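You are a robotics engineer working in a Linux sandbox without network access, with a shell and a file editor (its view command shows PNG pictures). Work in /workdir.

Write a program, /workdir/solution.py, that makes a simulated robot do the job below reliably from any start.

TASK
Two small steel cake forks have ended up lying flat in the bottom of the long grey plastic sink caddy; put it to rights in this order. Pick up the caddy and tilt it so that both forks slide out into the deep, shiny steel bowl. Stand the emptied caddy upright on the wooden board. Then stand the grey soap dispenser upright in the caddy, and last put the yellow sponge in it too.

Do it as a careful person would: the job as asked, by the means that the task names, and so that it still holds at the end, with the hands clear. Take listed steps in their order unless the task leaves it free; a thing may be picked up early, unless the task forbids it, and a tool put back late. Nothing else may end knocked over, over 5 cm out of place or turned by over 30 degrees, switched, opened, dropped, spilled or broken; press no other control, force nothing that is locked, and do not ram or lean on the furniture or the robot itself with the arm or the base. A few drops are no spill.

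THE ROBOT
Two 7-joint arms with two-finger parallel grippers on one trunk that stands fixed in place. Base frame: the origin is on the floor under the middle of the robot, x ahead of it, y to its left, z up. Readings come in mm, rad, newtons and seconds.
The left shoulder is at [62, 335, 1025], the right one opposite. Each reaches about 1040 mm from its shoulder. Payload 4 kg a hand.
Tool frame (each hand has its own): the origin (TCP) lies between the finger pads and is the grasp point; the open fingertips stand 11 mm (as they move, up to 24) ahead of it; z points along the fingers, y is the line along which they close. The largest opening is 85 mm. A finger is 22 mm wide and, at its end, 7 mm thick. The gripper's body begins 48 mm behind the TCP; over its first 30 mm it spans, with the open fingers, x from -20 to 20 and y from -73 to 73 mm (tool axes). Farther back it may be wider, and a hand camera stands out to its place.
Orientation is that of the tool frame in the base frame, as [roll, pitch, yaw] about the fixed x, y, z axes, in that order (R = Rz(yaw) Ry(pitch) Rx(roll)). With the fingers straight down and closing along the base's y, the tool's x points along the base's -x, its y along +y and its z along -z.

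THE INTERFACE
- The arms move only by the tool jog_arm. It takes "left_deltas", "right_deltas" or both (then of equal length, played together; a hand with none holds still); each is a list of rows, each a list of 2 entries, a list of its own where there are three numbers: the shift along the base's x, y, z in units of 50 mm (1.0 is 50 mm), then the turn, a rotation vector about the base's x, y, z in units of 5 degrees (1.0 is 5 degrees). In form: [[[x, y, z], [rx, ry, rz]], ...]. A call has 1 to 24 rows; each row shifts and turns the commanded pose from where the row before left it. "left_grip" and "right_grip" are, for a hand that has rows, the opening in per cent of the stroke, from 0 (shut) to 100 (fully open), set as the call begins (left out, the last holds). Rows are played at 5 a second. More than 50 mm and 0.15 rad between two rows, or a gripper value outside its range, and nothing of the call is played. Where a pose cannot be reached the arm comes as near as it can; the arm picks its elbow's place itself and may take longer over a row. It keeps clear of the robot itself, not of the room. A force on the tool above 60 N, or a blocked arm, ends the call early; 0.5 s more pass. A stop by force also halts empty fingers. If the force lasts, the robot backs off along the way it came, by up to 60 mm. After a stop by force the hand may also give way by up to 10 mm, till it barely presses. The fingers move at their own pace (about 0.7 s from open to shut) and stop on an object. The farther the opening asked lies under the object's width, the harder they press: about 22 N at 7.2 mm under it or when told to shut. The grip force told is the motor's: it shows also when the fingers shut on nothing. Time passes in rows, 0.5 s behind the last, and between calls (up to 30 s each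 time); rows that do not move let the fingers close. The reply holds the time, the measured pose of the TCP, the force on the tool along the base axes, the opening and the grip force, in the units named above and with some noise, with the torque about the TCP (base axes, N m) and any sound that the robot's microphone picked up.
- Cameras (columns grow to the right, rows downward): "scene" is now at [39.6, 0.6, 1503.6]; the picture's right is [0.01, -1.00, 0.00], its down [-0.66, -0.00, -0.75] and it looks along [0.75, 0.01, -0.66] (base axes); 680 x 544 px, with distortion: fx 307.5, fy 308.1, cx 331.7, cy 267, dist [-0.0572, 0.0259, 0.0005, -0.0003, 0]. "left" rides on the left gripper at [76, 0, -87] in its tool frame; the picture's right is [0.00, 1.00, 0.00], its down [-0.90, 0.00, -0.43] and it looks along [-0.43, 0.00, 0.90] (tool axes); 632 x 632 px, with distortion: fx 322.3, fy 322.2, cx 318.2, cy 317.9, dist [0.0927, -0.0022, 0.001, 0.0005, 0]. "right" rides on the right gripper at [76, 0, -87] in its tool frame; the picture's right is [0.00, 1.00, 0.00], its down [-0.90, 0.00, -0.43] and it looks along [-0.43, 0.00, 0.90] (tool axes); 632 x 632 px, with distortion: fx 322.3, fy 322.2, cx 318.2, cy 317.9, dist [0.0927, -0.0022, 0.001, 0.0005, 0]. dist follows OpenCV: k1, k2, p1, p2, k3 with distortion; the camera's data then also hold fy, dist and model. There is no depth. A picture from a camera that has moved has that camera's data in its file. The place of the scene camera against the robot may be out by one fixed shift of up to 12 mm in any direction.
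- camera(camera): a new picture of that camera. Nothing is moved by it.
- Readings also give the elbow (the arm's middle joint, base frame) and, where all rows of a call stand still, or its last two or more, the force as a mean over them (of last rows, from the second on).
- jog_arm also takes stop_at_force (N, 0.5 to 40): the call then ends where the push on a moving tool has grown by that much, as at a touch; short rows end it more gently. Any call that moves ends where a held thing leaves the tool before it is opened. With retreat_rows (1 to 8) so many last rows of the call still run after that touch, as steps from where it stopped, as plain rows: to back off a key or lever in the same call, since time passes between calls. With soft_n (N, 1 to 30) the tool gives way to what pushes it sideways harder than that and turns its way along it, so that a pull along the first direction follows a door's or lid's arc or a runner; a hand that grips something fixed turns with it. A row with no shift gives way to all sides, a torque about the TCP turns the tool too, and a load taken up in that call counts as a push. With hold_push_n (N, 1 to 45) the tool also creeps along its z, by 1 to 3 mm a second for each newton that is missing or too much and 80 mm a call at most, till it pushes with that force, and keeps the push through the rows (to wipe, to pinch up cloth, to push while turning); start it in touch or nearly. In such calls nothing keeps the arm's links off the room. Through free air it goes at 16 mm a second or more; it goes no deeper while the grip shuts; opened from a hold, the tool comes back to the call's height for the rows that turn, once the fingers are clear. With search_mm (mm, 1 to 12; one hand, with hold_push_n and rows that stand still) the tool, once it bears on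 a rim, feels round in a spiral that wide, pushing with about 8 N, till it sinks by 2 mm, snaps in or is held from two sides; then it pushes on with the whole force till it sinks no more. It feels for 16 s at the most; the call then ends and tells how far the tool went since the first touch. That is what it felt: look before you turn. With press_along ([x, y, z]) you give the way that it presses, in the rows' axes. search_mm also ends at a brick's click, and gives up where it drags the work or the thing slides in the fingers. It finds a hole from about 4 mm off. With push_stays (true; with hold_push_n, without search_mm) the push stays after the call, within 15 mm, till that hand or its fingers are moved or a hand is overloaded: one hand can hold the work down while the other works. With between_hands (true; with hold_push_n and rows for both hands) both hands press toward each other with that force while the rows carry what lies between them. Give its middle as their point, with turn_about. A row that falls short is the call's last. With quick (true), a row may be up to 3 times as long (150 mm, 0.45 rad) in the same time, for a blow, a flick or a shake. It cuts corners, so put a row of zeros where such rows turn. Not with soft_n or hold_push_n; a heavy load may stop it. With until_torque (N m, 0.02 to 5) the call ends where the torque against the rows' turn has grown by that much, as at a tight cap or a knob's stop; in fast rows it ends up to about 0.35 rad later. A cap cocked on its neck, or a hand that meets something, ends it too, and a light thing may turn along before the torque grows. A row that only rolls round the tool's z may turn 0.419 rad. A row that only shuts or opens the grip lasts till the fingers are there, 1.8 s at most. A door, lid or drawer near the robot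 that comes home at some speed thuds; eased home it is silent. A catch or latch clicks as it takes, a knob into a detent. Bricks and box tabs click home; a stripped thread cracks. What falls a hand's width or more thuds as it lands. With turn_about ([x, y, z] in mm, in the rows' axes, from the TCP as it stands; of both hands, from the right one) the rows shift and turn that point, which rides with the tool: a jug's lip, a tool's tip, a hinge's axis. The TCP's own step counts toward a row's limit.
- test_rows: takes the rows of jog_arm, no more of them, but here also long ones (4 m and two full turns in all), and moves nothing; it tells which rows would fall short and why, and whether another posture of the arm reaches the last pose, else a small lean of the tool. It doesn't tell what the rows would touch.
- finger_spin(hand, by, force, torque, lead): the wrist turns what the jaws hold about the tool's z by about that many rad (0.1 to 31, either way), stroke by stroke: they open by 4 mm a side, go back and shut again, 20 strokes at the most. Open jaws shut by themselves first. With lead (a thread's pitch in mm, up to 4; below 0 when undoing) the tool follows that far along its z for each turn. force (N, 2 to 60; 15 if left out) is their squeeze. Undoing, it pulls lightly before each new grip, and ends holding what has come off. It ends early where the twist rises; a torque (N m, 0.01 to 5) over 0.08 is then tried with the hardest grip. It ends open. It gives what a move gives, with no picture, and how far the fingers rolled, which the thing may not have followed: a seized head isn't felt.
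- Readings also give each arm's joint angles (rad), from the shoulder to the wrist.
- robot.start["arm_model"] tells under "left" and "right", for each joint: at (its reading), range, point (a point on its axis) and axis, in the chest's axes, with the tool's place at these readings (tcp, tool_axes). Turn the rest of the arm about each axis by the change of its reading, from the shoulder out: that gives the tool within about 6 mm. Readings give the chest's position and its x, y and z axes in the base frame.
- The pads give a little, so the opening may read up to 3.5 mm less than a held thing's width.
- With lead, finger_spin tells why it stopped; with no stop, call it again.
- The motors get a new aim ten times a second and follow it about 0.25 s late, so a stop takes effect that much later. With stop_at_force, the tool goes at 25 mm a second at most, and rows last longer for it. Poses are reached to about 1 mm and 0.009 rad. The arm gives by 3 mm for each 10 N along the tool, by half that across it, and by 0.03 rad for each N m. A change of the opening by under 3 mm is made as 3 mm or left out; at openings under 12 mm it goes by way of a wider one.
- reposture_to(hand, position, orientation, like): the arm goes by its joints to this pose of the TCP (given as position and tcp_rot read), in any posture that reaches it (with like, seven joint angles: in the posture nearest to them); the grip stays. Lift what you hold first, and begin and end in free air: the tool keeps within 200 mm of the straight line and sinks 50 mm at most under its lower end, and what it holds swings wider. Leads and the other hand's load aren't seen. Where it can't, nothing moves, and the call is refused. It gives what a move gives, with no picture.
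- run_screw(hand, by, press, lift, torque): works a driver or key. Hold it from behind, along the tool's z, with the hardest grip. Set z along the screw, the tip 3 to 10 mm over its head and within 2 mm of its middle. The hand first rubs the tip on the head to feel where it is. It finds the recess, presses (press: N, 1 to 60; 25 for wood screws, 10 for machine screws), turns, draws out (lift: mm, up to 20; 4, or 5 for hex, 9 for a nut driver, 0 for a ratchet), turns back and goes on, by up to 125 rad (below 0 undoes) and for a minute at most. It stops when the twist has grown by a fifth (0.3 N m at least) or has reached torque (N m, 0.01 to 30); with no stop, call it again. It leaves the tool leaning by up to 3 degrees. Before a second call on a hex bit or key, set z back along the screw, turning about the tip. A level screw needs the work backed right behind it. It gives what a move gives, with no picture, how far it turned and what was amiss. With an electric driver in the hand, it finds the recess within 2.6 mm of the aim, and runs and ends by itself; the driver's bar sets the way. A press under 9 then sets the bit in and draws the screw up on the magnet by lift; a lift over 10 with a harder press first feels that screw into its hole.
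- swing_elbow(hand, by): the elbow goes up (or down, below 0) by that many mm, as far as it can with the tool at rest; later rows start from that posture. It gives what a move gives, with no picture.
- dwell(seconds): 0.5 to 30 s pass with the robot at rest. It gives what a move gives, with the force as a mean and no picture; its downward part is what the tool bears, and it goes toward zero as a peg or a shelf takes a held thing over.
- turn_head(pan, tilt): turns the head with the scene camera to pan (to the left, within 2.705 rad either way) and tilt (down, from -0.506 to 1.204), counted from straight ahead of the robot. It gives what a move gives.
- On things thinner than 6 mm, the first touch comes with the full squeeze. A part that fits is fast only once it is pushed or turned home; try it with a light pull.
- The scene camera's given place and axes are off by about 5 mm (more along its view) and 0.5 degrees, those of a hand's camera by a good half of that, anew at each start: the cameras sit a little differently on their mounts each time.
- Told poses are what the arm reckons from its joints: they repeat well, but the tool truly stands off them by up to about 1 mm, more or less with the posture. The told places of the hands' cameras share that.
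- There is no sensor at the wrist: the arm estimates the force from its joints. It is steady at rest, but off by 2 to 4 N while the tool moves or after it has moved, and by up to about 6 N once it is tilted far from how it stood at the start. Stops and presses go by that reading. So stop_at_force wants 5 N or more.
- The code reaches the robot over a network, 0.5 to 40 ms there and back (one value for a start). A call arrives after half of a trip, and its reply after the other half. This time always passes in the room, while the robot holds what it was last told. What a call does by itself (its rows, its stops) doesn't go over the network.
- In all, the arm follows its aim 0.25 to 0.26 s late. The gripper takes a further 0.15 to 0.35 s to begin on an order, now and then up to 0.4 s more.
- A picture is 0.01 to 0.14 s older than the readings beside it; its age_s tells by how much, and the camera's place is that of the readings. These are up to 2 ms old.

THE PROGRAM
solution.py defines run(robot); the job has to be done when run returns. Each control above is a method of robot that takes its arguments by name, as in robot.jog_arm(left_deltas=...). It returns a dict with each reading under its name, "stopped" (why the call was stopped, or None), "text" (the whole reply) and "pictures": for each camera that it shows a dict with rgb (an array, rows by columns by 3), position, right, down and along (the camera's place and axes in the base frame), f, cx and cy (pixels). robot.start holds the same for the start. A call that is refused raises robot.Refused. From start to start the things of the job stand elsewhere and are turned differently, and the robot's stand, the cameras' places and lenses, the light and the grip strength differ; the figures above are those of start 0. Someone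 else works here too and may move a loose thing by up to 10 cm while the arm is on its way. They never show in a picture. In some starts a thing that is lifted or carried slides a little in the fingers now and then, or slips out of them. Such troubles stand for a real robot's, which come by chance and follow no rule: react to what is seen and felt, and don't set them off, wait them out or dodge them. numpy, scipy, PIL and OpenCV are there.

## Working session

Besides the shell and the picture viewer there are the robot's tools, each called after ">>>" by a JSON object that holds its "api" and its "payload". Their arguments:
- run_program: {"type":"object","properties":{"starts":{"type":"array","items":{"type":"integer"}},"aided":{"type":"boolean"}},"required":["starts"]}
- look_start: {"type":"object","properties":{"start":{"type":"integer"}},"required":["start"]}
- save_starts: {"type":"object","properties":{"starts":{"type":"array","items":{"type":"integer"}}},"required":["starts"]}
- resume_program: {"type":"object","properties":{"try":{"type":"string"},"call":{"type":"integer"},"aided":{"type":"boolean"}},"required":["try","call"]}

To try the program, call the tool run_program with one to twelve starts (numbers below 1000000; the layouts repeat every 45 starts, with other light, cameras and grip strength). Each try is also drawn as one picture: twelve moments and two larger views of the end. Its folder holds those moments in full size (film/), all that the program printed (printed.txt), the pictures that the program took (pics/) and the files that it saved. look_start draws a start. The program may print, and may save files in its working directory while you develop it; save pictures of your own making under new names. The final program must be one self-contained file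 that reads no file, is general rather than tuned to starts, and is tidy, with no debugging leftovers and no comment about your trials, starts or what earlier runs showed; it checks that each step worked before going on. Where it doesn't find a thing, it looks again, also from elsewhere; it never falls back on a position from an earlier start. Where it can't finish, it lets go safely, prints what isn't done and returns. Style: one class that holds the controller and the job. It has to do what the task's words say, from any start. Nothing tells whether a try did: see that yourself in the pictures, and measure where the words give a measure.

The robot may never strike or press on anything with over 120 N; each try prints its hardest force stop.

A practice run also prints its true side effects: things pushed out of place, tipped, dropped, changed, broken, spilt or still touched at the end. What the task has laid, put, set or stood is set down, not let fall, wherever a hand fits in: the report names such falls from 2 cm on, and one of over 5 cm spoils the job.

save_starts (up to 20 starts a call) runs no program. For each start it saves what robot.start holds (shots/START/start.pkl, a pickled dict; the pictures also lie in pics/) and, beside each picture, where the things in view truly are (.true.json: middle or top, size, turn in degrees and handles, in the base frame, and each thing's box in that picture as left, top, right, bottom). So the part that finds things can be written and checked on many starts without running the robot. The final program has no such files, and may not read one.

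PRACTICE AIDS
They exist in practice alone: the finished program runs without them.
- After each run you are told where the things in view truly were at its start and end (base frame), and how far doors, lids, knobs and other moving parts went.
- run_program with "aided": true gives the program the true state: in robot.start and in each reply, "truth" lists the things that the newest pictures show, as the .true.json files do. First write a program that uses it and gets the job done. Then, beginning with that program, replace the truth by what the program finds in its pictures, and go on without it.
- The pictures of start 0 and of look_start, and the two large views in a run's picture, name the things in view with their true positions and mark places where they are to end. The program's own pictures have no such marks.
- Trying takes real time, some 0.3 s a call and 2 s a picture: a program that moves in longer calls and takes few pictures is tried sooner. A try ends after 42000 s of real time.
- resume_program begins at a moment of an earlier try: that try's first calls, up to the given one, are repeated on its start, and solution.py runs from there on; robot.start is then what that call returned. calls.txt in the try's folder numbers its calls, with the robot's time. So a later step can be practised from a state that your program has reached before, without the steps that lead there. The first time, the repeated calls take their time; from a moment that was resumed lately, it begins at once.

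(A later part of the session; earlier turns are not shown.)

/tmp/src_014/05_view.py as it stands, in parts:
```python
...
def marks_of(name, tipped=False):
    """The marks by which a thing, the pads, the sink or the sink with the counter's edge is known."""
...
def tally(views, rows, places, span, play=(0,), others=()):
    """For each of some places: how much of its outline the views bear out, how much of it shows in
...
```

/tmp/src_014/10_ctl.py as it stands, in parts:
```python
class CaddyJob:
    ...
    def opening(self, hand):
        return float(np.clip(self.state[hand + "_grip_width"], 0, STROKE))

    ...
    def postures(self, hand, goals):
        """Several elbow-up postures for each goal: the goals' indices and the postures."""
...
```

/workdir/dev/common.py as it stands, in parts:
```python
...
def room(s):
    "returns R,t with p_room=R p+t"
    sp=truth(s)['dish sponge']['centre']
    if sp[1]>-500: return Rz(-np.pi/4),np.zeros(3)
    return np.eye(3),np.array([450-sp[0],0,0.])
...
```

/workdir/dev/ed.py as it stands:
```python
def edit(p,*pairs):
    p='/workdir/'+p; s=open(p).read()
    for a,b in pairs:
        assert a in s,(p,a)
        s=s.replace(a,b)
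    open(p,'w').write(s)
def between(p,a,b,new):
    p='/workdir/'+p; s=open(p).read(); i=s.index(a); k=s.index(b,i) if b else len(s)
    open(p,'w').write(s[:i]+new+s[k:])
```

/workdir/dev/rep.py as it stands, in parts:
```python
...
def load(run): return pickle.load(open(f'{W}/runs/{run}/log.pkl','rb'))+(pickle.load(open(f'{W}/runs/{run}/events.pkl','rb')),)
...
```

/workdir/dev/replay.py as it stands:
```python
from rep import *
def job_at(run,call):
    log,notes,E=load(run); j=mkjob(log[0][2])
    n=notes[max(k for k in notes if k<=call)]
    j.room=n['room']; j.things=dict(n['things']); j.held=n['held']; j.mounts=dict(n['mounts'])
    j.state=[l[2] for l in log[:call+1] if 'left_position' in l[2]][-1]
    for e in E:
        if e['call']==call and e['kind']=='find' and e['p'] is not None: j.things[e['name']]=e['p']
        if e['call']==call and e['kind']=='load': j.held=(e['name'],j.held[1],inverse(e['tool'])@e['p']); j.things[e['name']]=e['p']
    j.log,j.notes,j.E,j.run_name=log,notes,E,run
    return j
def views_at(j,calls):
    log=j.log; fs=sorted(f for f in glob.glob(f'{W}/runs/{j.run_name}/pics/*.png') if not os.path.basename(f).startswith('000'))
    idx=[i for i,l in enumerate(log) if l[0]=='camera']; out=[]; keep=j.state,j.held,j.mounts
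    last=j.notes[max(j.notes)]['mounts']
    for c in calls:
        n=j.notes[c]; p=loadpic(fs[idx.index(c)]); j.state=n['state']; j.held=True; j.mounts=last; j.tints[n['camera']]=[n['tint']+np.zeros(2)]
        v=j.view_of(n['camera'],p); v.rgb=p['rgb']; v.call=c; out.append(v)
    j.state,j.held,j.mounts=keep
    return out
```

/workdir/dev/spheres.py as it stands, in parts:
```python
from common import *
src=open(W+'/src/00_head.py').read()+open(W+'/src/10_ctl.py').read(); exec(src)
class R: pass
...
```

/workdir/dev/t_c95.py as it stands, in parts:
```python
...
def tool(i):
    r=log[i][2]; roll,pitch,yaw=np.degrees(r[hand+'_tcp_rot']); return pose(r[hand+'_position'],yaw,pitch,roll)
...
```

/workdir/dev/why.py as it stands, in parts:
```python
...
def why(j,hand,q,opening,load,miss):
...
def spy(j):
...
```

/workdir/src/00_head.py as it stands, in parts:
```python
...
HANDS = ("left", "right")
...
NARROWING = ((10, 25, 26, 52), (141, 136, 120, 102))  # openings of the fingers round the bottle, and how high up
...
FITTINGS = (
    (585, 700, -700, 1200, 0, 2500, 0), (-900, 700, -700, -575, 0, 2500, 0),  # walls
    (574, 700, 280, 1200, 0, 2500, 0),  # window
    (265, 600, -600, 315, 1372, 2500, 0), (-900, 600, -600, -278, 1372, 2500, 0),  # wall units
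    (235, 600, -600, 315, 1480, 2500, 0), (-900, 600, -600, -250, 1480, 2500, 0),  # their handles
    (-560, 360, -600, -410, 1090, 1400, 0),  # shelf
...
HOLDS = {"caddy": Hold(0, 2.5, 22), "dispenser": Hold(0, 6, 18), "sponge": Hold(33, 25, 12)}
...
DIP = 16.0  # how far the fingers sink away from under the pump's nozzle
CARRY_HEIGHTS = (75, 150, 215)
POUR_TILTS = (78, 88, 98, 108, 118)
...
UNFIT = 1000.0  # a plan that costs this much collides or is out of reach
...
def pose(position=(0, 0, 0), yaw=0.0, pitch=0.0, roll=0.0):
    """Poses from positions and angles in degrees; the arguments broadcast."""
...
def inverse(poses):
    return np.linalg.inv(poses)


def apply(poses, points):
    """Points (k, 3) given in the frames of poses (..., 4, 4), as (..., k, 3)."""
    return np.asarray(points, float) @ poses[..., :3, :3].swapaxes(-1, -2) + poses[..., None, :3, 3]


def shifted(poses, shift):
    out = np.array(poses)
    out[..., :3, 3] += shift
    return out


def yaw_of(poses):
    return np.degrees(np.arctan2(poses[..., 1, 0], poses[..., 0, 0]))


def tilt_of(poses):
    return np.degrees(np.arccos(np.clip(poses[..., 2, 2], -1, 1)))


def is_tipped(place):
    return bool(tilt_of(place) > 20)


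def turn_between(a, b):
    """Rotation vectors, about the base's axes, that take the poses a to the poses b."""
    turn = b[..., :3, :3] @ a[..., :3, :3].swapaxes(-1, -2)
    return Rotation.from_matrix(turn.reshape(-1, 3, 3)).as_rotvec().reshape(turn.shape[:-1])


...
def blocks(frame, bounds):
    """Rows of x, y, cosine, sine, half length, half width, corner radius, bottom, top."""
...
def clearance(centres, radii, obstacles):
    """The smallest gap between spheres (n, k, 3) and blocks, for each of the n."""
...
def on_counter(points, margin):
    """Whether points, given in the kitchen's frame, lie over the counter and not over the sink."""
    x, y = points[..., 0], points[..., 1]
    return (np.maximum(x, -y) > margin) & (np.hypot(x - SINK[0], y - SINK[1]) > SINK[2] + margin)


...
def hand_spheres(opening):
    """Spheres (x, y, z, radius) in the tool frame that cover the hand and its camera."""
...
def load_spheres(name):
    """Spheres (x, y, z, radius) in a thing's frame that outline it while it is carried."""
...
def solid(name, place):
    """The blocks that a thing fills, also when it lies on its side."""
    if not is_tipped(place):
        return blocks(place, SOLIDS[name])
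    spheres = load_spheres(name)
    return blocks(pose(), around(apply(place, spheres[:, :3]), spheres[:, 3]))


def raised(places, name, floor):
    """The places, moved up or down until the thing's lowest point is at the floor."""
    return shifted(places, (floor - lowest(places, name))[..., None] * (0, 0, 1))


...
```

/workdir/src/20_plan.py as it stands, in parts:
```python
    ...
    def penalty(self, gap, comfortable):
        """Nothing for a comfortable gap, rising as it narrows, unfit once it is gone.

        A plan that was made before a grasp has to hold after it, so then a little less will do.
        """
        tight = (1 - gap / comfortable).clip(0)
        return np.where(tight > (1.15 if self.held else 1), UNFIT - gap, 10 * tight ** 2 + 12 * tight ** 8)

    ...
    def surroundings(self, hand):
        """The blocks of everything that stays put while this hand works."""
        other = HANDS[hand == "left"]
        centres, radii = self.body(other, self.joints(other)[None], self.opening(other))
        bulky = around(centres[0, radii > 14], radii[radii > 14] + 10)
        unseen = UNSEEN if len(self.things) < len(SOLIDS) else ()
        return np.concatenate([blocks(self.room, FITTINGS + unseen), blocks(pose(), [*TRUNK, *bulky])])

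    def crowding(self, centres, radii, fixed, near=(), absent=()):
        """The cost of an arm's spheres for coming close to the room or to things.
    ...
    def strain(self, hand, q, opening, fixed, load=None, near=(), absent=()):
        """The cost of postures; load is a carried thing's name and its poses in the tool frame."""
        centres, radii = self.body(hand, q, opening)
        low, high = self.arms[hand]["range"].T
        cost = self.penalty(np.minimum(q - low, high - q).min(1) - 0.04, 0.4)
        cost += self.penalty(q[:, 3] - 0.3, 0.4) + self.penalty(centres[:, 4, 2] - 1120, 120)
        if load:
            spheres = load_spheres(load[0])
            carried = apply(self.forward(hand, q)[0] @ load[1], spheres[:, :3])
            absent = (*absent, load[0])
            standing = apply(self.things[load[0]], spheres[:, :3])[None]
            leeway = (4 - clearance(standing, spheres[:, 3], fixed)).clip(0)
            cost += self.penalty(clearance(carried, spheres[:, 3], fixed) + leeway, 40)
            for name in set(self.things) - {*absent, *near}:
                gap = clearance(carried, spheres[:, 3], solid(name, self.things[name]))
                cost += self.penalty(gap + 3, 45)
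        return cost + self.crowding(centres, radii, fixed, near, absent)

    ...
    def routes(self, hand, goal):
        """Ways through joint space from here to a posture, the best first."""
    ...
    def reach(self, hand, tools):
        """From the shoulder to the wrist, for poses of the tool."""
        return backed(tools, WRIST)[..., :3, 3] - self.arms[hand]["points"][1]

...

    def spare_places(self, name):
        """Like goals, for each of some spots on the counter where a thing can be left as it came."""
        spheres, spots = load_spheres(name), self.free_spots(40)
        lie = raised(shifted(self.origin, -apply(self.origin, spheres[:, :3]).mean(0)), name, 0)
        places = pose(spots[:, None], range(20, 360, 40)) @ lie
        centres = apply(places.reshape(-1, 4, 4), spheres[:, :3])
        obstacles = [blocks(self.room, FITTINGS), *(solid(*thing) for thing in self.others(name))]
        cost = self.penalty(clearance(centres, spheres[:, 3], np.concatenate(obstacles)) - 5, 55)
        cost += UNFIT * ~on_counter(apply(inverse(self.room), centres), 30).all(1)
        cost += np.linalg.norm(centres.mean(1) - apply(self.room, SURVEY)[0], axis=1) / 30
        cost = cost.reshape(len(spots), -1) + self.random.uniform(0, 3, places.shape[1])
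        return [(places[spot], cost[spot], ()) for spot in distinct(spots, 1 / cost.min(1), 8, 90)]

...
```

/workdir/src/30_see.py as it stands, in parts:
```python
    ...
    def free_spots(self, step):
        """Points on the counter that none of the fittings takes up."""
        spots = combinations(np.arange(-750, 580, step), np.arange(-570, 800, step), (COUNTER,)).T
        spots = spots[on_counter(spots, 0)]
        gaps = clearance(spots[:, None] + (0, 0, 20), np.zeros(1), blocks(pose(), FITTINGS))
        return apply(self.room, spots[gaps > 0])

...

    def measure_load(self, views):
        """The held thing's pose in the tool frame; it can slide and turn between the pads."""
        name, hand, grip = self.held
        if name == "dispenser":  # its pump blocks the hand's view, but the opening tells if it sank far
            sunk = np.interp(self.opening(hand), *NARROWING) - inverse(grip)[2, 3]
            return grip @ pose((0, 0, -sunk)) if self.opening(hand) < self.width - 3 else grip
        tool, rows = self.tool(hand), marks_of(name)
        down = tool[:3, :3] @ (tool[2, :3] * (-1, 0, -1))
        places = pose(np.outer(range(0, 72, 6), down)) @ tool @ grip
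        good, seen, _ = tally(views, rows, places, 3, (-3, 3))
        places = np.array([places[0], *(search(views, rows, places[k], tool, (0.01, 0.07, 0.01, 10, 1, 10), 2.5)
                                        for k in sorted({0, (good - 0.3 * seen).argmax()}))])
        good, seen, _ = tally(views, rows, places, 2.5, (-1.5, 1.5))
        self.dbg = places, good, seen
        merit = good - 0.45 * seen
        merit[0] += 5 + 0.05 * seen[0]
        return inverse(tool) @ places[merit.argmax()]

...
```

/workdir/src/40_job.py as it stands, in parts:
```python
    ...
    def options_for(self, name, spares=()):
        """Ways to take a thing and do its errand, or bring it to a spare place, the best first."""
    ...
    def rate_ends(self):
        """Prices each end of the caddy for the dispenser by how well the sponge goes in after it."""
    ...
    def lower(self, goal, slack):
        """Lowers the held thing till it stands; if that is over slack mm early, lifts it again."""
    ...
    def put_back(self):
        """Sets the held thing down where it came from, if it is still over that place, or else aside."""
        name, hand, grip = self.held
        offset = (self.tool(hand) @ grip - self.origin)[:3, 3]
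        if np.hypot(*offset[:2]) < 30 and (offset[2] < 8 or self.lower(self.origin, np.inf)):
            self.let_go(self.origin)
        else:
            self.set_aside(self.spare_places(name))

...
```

```bash
cd /workdir/dev; export OMP_NUM_THREADS=1; cp -r ../src /tmp/src_017; python - <<'E'
from ed import *
between('src/20_plan.py',"            standing = apply(self.things[load[0]]","        return cost + self.crowding(centres, radii, fixed, near, absent)","""            standing = apply(self.things[load[0]], spheres[:, :3])[None]
            things = [solid(*thing) for thing in self.things.items() if thing[0] not in (*absent, *near)]
            for obstacles, sizes in [(fixed, spheres[:, 3]), *((each, spheres[:, 3] + 8) for each in things)]:
                leeway = (4 - clearance(standing, sizes, obstacles)).clip(0)
                cost += self.penalty(clearance(carried, sizes, obstacles) + leeway, 40)
""")
between('src/20_plan.py',"    def spare_places","        centres = apply(places.reshape",'''    def spare_places(self, name):
        """Like goals, for each of some spots where a thing can be left, upright or as it came."""
        spheres, spots = load_spheres(name), self.free_spots(40)
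        lies = np.array([pose(), self.origin][:1 + is_tipped(self.origin)])
        lies = raised(shifted(lies, -apply(lies, spheres[:, :3]).mean(1)), name, 0)
        places = pose(spots)[:, None] @ np.concatenate(pose(yaw=range(20, 360, 40))[:, None] @ lies)
''')
edit('src/20_plan.py',("self.random.uniform(0, 3, places.shape[1])\n","self.random.uniform(0, 3, places.shape[1]) + tilt_of(places) / 15\n"))
between('src/30_see.py',"    def measure_load","        tool, rows = self.tool(hand), marks_of(name)",'''    def measure_dispenser(self, views):
        """Like measure_load, but the pump blocks the hand's own view.

        The opening tells whether the bottle has sunk, and the other views whether it has then swung.
        """
        name, hand, grip = self.held
        if self.opening(hand) < self.width - 3:
            grip = grip @ pose((0, 0, inverse(grip)[2, 3] - np.interp(self.opening(hand), *NARROWING)))
        swings = np.arange(-60, 61, 3) if self.opening(hand) < 40 else np.zeros(1)
        grips = pose(pitch=swings) @ grip
        good, seen, _ = tally([view for view in views if view.camera != hand], marks_of(name, True),
                              self.tool(hand) @ grips, 3, (-3, 0, 3))
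        return grips[np.argmax(good - 0.45 * seen - 0.25 * np.abs(swings) + 7 * (swings == 0))]

    def measure_load(self, views):
        """The held thing's pose in the tool frame; it can slide and turn between the pads."""
        name, hand, grip = self.held
        if name == "dispenser":
            return self.measure_dispenser(views)
''')
edit('src/40_job.py',
("""        offset = (self.tool(hand) @ grip - self.origin)[:3, 3]
        if np.hypot(*offset[:2]) < 30 and (offset[2] < 8 or self.lower(self.origin, np.inf)):
""","""        offset = (self.tool(hand) @ grip - self.origin)[:3, 3]
        above = np.hypot(*offset[:2]) < 30 and np.linalg.norm(turn_between(self.tool(hand) @ grip, self.origin)) < 0.25
        if above and (offset[2] < 8 or self.lower(self.origin, np.inf)):
"""))
E
cat > t_opt.py <<'E'
from replay import *
import time
for r in sorted(sum((glob.glob(W+'/runs/'+a+'*') for a in sys.argv[1:]),[])):
    run=os.path.basename(r); log,notes,E=load(run); out=[]
    for name in HOLDS:
        es=[e for e in E if e['kind']=='options' and e['name']==name]
        if not es: continue
        e=es[-1 if name=='sponge' else 0]; j=job_at(run,e['call']); j.held=None; j.poured=name!='caddy'; j.origin=j.things[name]
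        if name=='dispenser': j.rate_ends()
        o=j.options_for(name); out.append(f"{name[:4]} {e['best'][0][0] if e['best'] else -1:.0f}/{e['n']} -> {o[0][0] if o else -1:.0f}/{len(o)}")
    print(run,*out,sep=' | ',flush=True)
E
python t_opt.py 016 012 > /tmp/a.txt & python t_opt.py 013 011 017 > /tmp/b.txt; wait; cat /tmp/a.txt /tmp/b.txt
```

```text
012_start47 | cadd 14/29 -> 24/28 | disp 2/24 -> 3/46 | spon 7/17 -> 7/17
012_start48 | cadd 18/14 -> 31/15 | disp 8/17 -> 15/27 | spon 12/20 -> 13/20
012_start49 | cadd 23/10 -> 35/11 | disp 7/19 -> 14/28 | spon 8/24 -> 8/24
012_start50 | cadd 25/8 -> 46/6 | disp 4/48 -> 8/75 | spon 11/26 -> 11/26
012_start51 | cadd 17/16 -> 31/10 | disp 9/9 -> 11/12 | spon 5/24 -> 4/24
012_start52 | cadd 16/27 -> 30/27 | disp 3/29 -> 9/39 | spon 8/30 -> 9/30
012_start53 | cadd 23/18 -> 38/17 | disp 4/24 -> 6/48 | spon 8/24 -> 8/24
012_start54 | cadd 18/16 -> 29/15 | disp 2/24 -> 4/39 | spon 11/29 -> 11/29
012_start56 | cadd 15/31 -> 26/30 | disp 2/23 -> 6/45 | spon 8/18 -> 8/18
012_start57 | cadd 17/36 -> 30/36 | disp 3/29 -> 5/51 | spon 6/37 -> 6/37
016_start72 | cadd 19/27 -> 33/23 | disp 6/70 -> 7/70 | spon 8/15 -> 9/15
016_start73 | cadd 19/20 -> 35/20 | disp 3/44 -> 3/47 | spon 8/17 -> 9/17
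016_start74 | cadd 17/17 -> 25/9 | disp 4/11 -> 4/42 | spon 16/24 -> 22/24
016_start75 | cadd 14/20 -> 26/20 | disp 34/24 -> 35/24 | spon 7/24 -> 7/24
016_start76 | cadd 14/18 -> 26/16 | disp 10/23 -> 10/23 | spon 8/24 -> 9/24
016_start77 | cadd 27/17 -> 43/13 | disp 13/19 -> 14/19 | spon 7/24 -> 7/24
016_start78 | cadd 27/11 -> 41/10 | disp 10/47 -> 10/47 | spon 14/20 -> 14/20
016_start79 | cadd 36/6 -> 57/3 | disp 5/41 -> 4/41 | spon 9/5 -> 10/5
011_start0 | cadd 19/26 -> 26/18 | disp 3/24 -> 7/46 | spon 11/18 -> 11/18
011_start1 | cadd 27/7 -> 40/8 | disp 5/16 -> 8/20 | spon 6/24 -> 7/24
011_start10 | cadd 21/13 -> 35/13 | disp 3/16 -> 4/35 | spon 9/21 -> 9/21
011_start13 | cadd 19/19 -> 36/18 | disp 4/21 -> 5/42 | spon 7/27 -> 7/27
013_start59 | cadd 15/14 -> 30/15 | disp 6/44 -> 10/40 | spon 11/22 -> 11/22
013_start60 | cadd 34/7 -> 48/7 | disp 3/48 -> 6/48 | spon 7/19 -> 7/19
013_start61 | cadd 14/17 -> 30/13 | disp 3/28 -> 10/27 | spon 7/24 -> 7/24
013_start62 | cadd 24/20 -> 31/13 | disp 3/43 -> 4/25 | spon 7/24 -> 8/24
013_start63 | cadd 20/21 -> 35/21 | disp 3/46 -> 9/46 | spon 12/35 -> 12/35
013_start64 | cadd 17/9 -> 26/9 | disp 35/19 -> 39/10 | spon 7/18 -> 7/18
013_start65 | cadd 19/22 -> 28/22 | disp 2/90 -> 3/88 | spon 10/26 -> 11/26
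013_start66 | cadd 15/12 -> 24/12 | disp 3/46 -> 7/46 | spon 8/15 -> 8/15
013_start67 | cadd 31/16 -> 40/12 | disp 4/46 -> 4/47 | spon 5/24 -> 5/24
013_start68 | cadd 17/21 -> 26/26 | disp 2/48 -> 4/48 | spon 8/39 -> 8/38
013_start69 | cadd 15/21 -> 27/19 | disp 5/41 -> 11/38 | spon 7/24 -> 7/24
017_start100 | cadd 22/13 -> 36/13 | disp 3/40 -> 4/39 | spon 9/19 -> 9/19
017_start104 | cadd 15/14 -> 30/13 | disp 11/39 -> 11/39 | spon 6/24 -> 6/24
017_start91 | cadd 48/4 -> 54/2 | disp 6/19 -> 7/19 | spon 6/24 -> 6/24
017_start95 | cadd 24/10 -> 46/6 | disp 7/76 -> 8/75 | spon 7/34 -> 8/33
```

```bash
cd /workdir/dev; export OMP_NUM_THREADS=1; python - <<'E'
from ed import *
edit('src/20_plan.py',("spheres[:, 3] + 8) for each","spheres[:, 3] + 5) for each"))
E
python t_opt.py 016_start79 017_start9 012_start50 013_start60 > /tmp/a.txt & python t_sink.py > /tmp/b.txt; wait; cat /tmp/a.txt; tail -12 /tmp/b.txt | cut -c1-200; cat t_sink.py
```

```text
012_start50 | cadd 25/8 -> 34/6 | disp 4/48 -> 7/76 | spon 11/26 -> 11/26
013_start60 | cadd 34/7 -> 41/7 | disp 3/48 -> 6/48 | spon 7/19 -> 7/19
016_start79 | cadd 36/6 -> 51/6 | disp 5/41 -> 4/41 | spon 9/5 -> 9/5
017_start91 | cadd 48/4 -> 47/3 | disp 6/19 -> 7/19 | spon 6/24 -> 6/24
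017_start95 | cadd 24/10 -> 34/6 | disp 7/76 -> 7/76 | spon 7/34 -> 7/33
from why import *
rng=np.random.default_rng(int(sys.argv[1])); N=int(sys.argv[2])
runs=sorted(os.path.basename(r) for r in glob.glob(W+'/runs/01[123]*'))
for k in range(N):
    run=runs[rng.integers(len(runs))]; log,notes,E=load(run)
    j=job_at(run,[e['call'] for e in E if e['kind']=='options' and e['name']=='dispenser'][0]); j.poured=True
    sp=load_spheres('dispenser')
    while True:
        c=np.array(SINK[:2])+rng.uniform(-140,140,2)
        p=j.room@pose((*c,749),rng.uniform(0,360))@pose((-50,0,28),0,90)@pose(yaw=rng.uniform(55,305))
        C=apply(p,sp[:,:3])[None]
        if (over_worktop(apply(inverse(j.room),C))-sp[:,3]).min()>-8: break
    j.things['dispenser']=j.origin=p
    o=j.options_for('dispenser'); cnt=spy(j); o2=j.options_for('dispenser',j.spare_places('dispenser')) if not o else None
    kp=inverse(j.room)@p
    print('AB'[int(abs(yaw_of(j.room))<20)],c.round(),int(np.degrees(np.arctan2(kp[1,2],kp[0,2]))),[round(x[0]) for x in o[:1]],o2 and [round(x[0]) for x in o2[:1]],cnt.most_common(3) if not o and not o2 else '')Traceback (most recent call last):
  File "/workdir/dev/t_sink.py", line 2, in <module>
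    rng=np.random.default_rng(int(sys.argv[1])); N=int(sys.argv[2])
                                  ~~~~~~~~^^^
IndexError: list index out of range
```

```bash
cd /workdir/dev; export OMP_NUM_THREADS=1; cat > t_top.py <<'E'
from why import *
rng=np.random.default_rng(int(sys.argv[1])); N=int(sys.argv[2])
runs=sorted(os.path.basename(r) for r in glob.glob(W+'/runs/01[1236]*'))
for k in range(N):
    run=runs[rng.integers(len(runs))]; log,notes,E=load(run)
    j=job_at(run,[e['call'] for e in E if e['kind']=='options' and e['name']=='dispenser'][0]); j.poured=True; j.held=None
    sp=load_spheres('dispenser'); c0=(inverse(j.room)@j.things['dispenser'])[:2,3]
    obst=np.concatenate([blocks(j.room,FITTINGS),solid('bowl',j.things['bowl'])])
    while True:
        c=c0+rng.normal(size=2)*45
        p=j.room@pose((*c,900),rng.uniform(0,360))@pose((-62,0,28),0,90)@pose(yaw=rng.uniform(55,305))
        C=apply(p,sp[:,:3])[None]
        if clearance(C,sp[:,3],obst)[0]>-6 and on_counter(apply(inverse(j.room),C)[0,:2],0).all(): break
    j.things['dispenser']=j.origin=p
    o=j.options_for('dispenser'); cnt=spy(j); o2=j.options_for('dispenser',j.spare_places('dispenser')) if not o else None
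    kp=inverse(j.room)@p; best=(o or o2 or [None])[0]; ok=None
    if best:
        ok=[next(j.routes(x[1],x[2]),None) is not None for x in (o or o2)[:6]]
    print(run[-7:],'AB'[int(abs(yaw_of(j.room))<20)],c.round(),int(np.degrees(np.arctan2(kp[1,2],kp[0,2]))),[round(x[0]) for x in o[:1]],o2 and [round(x[0]) for x in o2[:1]],best and round(best[3][2,3]),'NOROUTE' if ok and not any(ok) else '',cnt.most_common(3) if not o and not o2 else '',flush=True)
E
timeout 560 python t_top.py 1 28 > /tmp/a.txt & timeout 560 python t_top.py 2 28 > /tmp/b.txt; wait; cat /tmp/a.txt /tmp/b.txt | cut -c1-170
```

```text
start60 A [468. 183.] 147 [9] None 73  
start61 B [507.  99.] 163 [] [25] 73  
start56 A [452. 154.] -89 [] [] None  [('lift1 unit', 2460), ('lift1 straight', 1450), ('lift0 straight', 1126)]
start57 A [425. 148.] -13 [] [20] 67  
start52 A [278.  95.] -10 [26] None 119  
start62 B [514. 159.] -53 [] [39] 67  
start73 A [436. 139.] -176 [7] None 73  
start51 B [491. 237.] -114 [] [] None  []
start75 B [310.  51.] 29 [] [39] 120  
start49 B [513. 237.] 169 [] [22] 72  
start77 B [490.  89.] 27 [] [32] 68  
_start0 A [511. 166.] -177 [] [20] 73  
start78 A [431. 175.] 53 [] [29] 70  
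start52 A [244.  92.] -9 [] [] None  [('lift0 Lbowl', 11580), ('lift0 straight', 142)]
start73 A [467. 115.] 142 [10] None 73  
start67 B [511. 229.] -87 [] [] None  []
start75 B [306. 133.] -34 [59] None 119  
start66 A [423. 165.] 130 [7] None 74  
start56 A [414. 216.] 139 [15] None 124  
_start0 A [462. 138.] 90 [] [43] 71  
start76 B [496. 132.] -169 [] [19] 72  
start78 A [431. 131.] -117 [] [] None  [('lift1 unit', 2212), ('lift0 straight', 840), ('lift1 straight', 728)]
start64 A [499. 262.] -176 [] [] None  []
start48 B [495. 133.] -166 [] [17] 72  
start79 B [533. 192.] -118 [] [39] 72  
start78 A [461. 168.] 42 [] [] None  [('lift1 unit', 1770), ('lift1 straight', 546), ('lift1 lim3', 306)]
start48 B [468. 194.] 95 [] [30] 71  
start13 A [519. 192.] -113 [] [] None  []
start74 B [472. 195.] 33 [] [25] 67  
start51 B [489. 254.] 54 [] [38] 32  
start67 B [487. 100.] 124 [16] None 73  
start67 B [496. 159.] 114 [26] None 72  
start50 A [186.   8.] 37 [] [] None  [('lift0 Lbowl', 2332)]
start60 A [461. 200.] -146 [6] None 73  
start50 A [267. 140.] 138 [3] None 72  
start59 B [525. 125.] -142 [] [30] 72  
start13 A [520. 160.] 162 [13] None 73  
_start0 A [412. 190.] -177 [4] None 73  
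start63 A [444. 160.] 4 [] [20] 67  
start50 A [254.  45.] 39 [17] None 70  
start61 B [477. 185.] 17 [] [62] 118  
start79 B [479. 164.] 2 [] [63] 68  
start78 A [411. 119.] -139 [] [39] 70  
start49 B [486. 217.] 23 [] [28] 68  
start10 A [440. 160.] -138 [27] None 70  
start60 A [450. 174.] 138 [11] None 73  
start64 A [472. 287.] 167 [] [] None  []
start73 A [408. 174.] -20 [49] None 119  
start59 B [474. 135.] -110 [] [40] 37  
start66 A [492. 190.] 140 [14] None 73  
_start0 A [437.  73.] -9 [] [23] 67  
start78 A [397. 170.] -173 [7] None 72  
start10 A [470. 114.] -42 [] [36] 67  
start61 B [519. 110.] -97 [] [] None  []
start78 A [468.  65.] 27 [] [] None  []
start51 B [506. 178.] 102 [] [] None  []
```

```bash
cd /workdir/dev; export OMP_NUM_THREADS=1; cat > t_top2.py <<'E'
from why import *
CASES=[('012_start56',452,154,-89),('012_start51',491,237,-114),('012_start52',244,92,-9),('013_start67',511,229,-87),('016_start78',431,131,-117),('013_start64',499,262,-176),('016_start78',461,168,42),('011_start13',519,192,-113),('012_start50',186,8,37),('013_start64',472,287,167),('013_start61',519,110,-97),('016_start78',468,65,27),('012_start51',506,178,102),('012_start51',538,194,-90),('012_start51',538,194,90)]
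def setup(run,x,y,a):
    log,notes,E=load(run)
    j=job_at(run,[e['call'] for e in E if e['kind']=='options' and e['name']=='dispenser'][0]); j.poured=True; j.held=None
    j.things['dispenser']=j.origin=j.room@pose((x,y,900),a)@pose((-62,0,28),0,90)@pose(yaw=60)
    return j
if __name__=='__main__':
  for case in CASES[int(sys.argv[1])::2]:
    j=setup(*case); out=[]
    for grasps,liking,opening in j.grasps('dispenser'):
        tools=j.things['dispenser']@grasps; sp=hand_spheres(opening)
        for hand in HANDS:
            ok=np.flatnonzero(j.crowding(apply(tools,sp[:,:3]),sp[:,3],j.surroundings(hand),('dispenser',))<UNFIT)
            r=np.linalg.norm(j.reach(hand,tools[ok]),axis=1).min() if len(ok) else 0
            if r>800: continue
            i,q=j.postures(hand,tools[ok]); n=0; w=''
            if len(i):
                c=j.strain(hand,q,opening,j.surroundings(hand),near=('dispenser',)); n=(c<UNFIT).sum(); w=why(j,hand,q,opening,None,np.zeros(len(q))) if not n else ''
            out.append(f'{opening}{hand[0]} fit {len(ok)} reach {r:.0f} ik {len(i)} free {n} {w}')
    o=j.options_for('dispenser',j.spare_places('dispenser'))
    print(case,'AB'[int(abs(yaw_of(j.room))<20)],[round(x[0]) for x in o[:1]],*(out if not o else ()),sep=' | ',flush=True)
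E
python - <<'E'
from ed import *
edit('src/00_head.py',("CARRY_HEIGHTS = (75, 150, 215)","CARRY_HEIGHTS = (35, 90, 150, 215)"))
E
timeout 560 python t_top2.py 0 > /tmp/a.txt & timeout 560 python t_top2.py 1 > /tmp/b.txt; wait; cat /tmp/a.txt /tmp/b.txt | cut -c1-330
```

```text
('012_start56', 452, 154, -89) | A | [] | 72l fit 131 reach 675 ik 66 free 31  | 44l fit 42 reach 697 ik 30 free 2 
('012_start52', 244, 92, -9) | A | [] | 72l fit 88 reach 660 ik 60 free 50  | 44l fit 55 reach 604 ik 108 free 102 
('016_start78', 431, 131, -117) | A | [40]
('016_start78', 461, 168, 42) | A | [57]
('012_start50', 186, 8, 37) | A | [] | 72l fit 3 reach 686 ik 18 free 16  | 44l fit 32 reach 676 ik 108 free 92 
('013_start61', 519, 110, -97) | B | [] | 72r fit 45 reach 756 ik 0 free 0  | 44r fit 10 reach 789 ik 0 free 0 
('012_start51', 506, 178, 102) | B | [] | 72r fit 93 reach 793 ik 0 free 0  | 44r fit 39 reach 785 ik 0 free 0 
('012_start51', 538, 194, 90) | B | []
('012_start51', 491, 237, -114) | B | [] | 72r fit 109 reach 744 ik 0 free 0  | 44r fit 65 reach 739 ik 0 free 0 
('013_start67', 511, 229, -87) | B | [] | 72r fit 77 reach 704 ik 24 free 24  | 44r fit 47 reach 704 ik 12 free 12 
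('013_start64', 499, 262, -176) | A | [34]
('011_start13', 519, 192, -113) | A | [] | 72l fit 81 reach 732 ik 0 free 0  | 44l fit 49 reach 754 ik 0 free 0 
('013_start64', 472, 287, 167) | A | [] | 72l fit 0 reach 0 ik 0 free 0  | 72r fit 0 reach 0 ik 0 free 0  | 44l fit 10 reach 490 ik 60 free 47 
('016_start78', 468, 65, 27) | A | [] | 72l fit 16 reach 773 ik 0 free 0  | 44l fit 20 reach 786 ik 0 free 0 
('012_start51', 538, 194, -90) | B | []
```

```bash
cd /workdir; ls; wc -l src/*; cat build.sh
```

```text
build.sh
dev
pics
runs
shots
solution.py
src
start0
  340 src/00_head.py
  261 src/05_view.py
  158 src/10_ctl.py
  346 src/20_plan.py
   34 src/30_aided.py
  171 src/30_see.py
  363 src/40_job.py
    3 src/90_tail.py
   38 src/91_devtail.py
   21 src/92_mishaps.py
 1735 total
#!/bin/sh
cd /workdir/src
case $1 in
aided) cat 00_head.py 10_ctl.py 20_plan.py 30_aided.py 40_job.py 91_devtail.py ;;
dev) cat 00_head.py 05_view.py 10_ctl.py 20_plan.py 30_see.py 40_job.py 91_devtail.py ;;
test) cat 00_head.py 05_view.py 10_ctl.py 20_plan.py 30_see.py 40_job.py 91_devtail.py 92_mishaps.py ;;
final) cat 00_head.py 05_view.py 10_ctl.py 20_plan.py 30_see.py 40_job.py 90_tail.py ;;
esac > ../solution.py
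```

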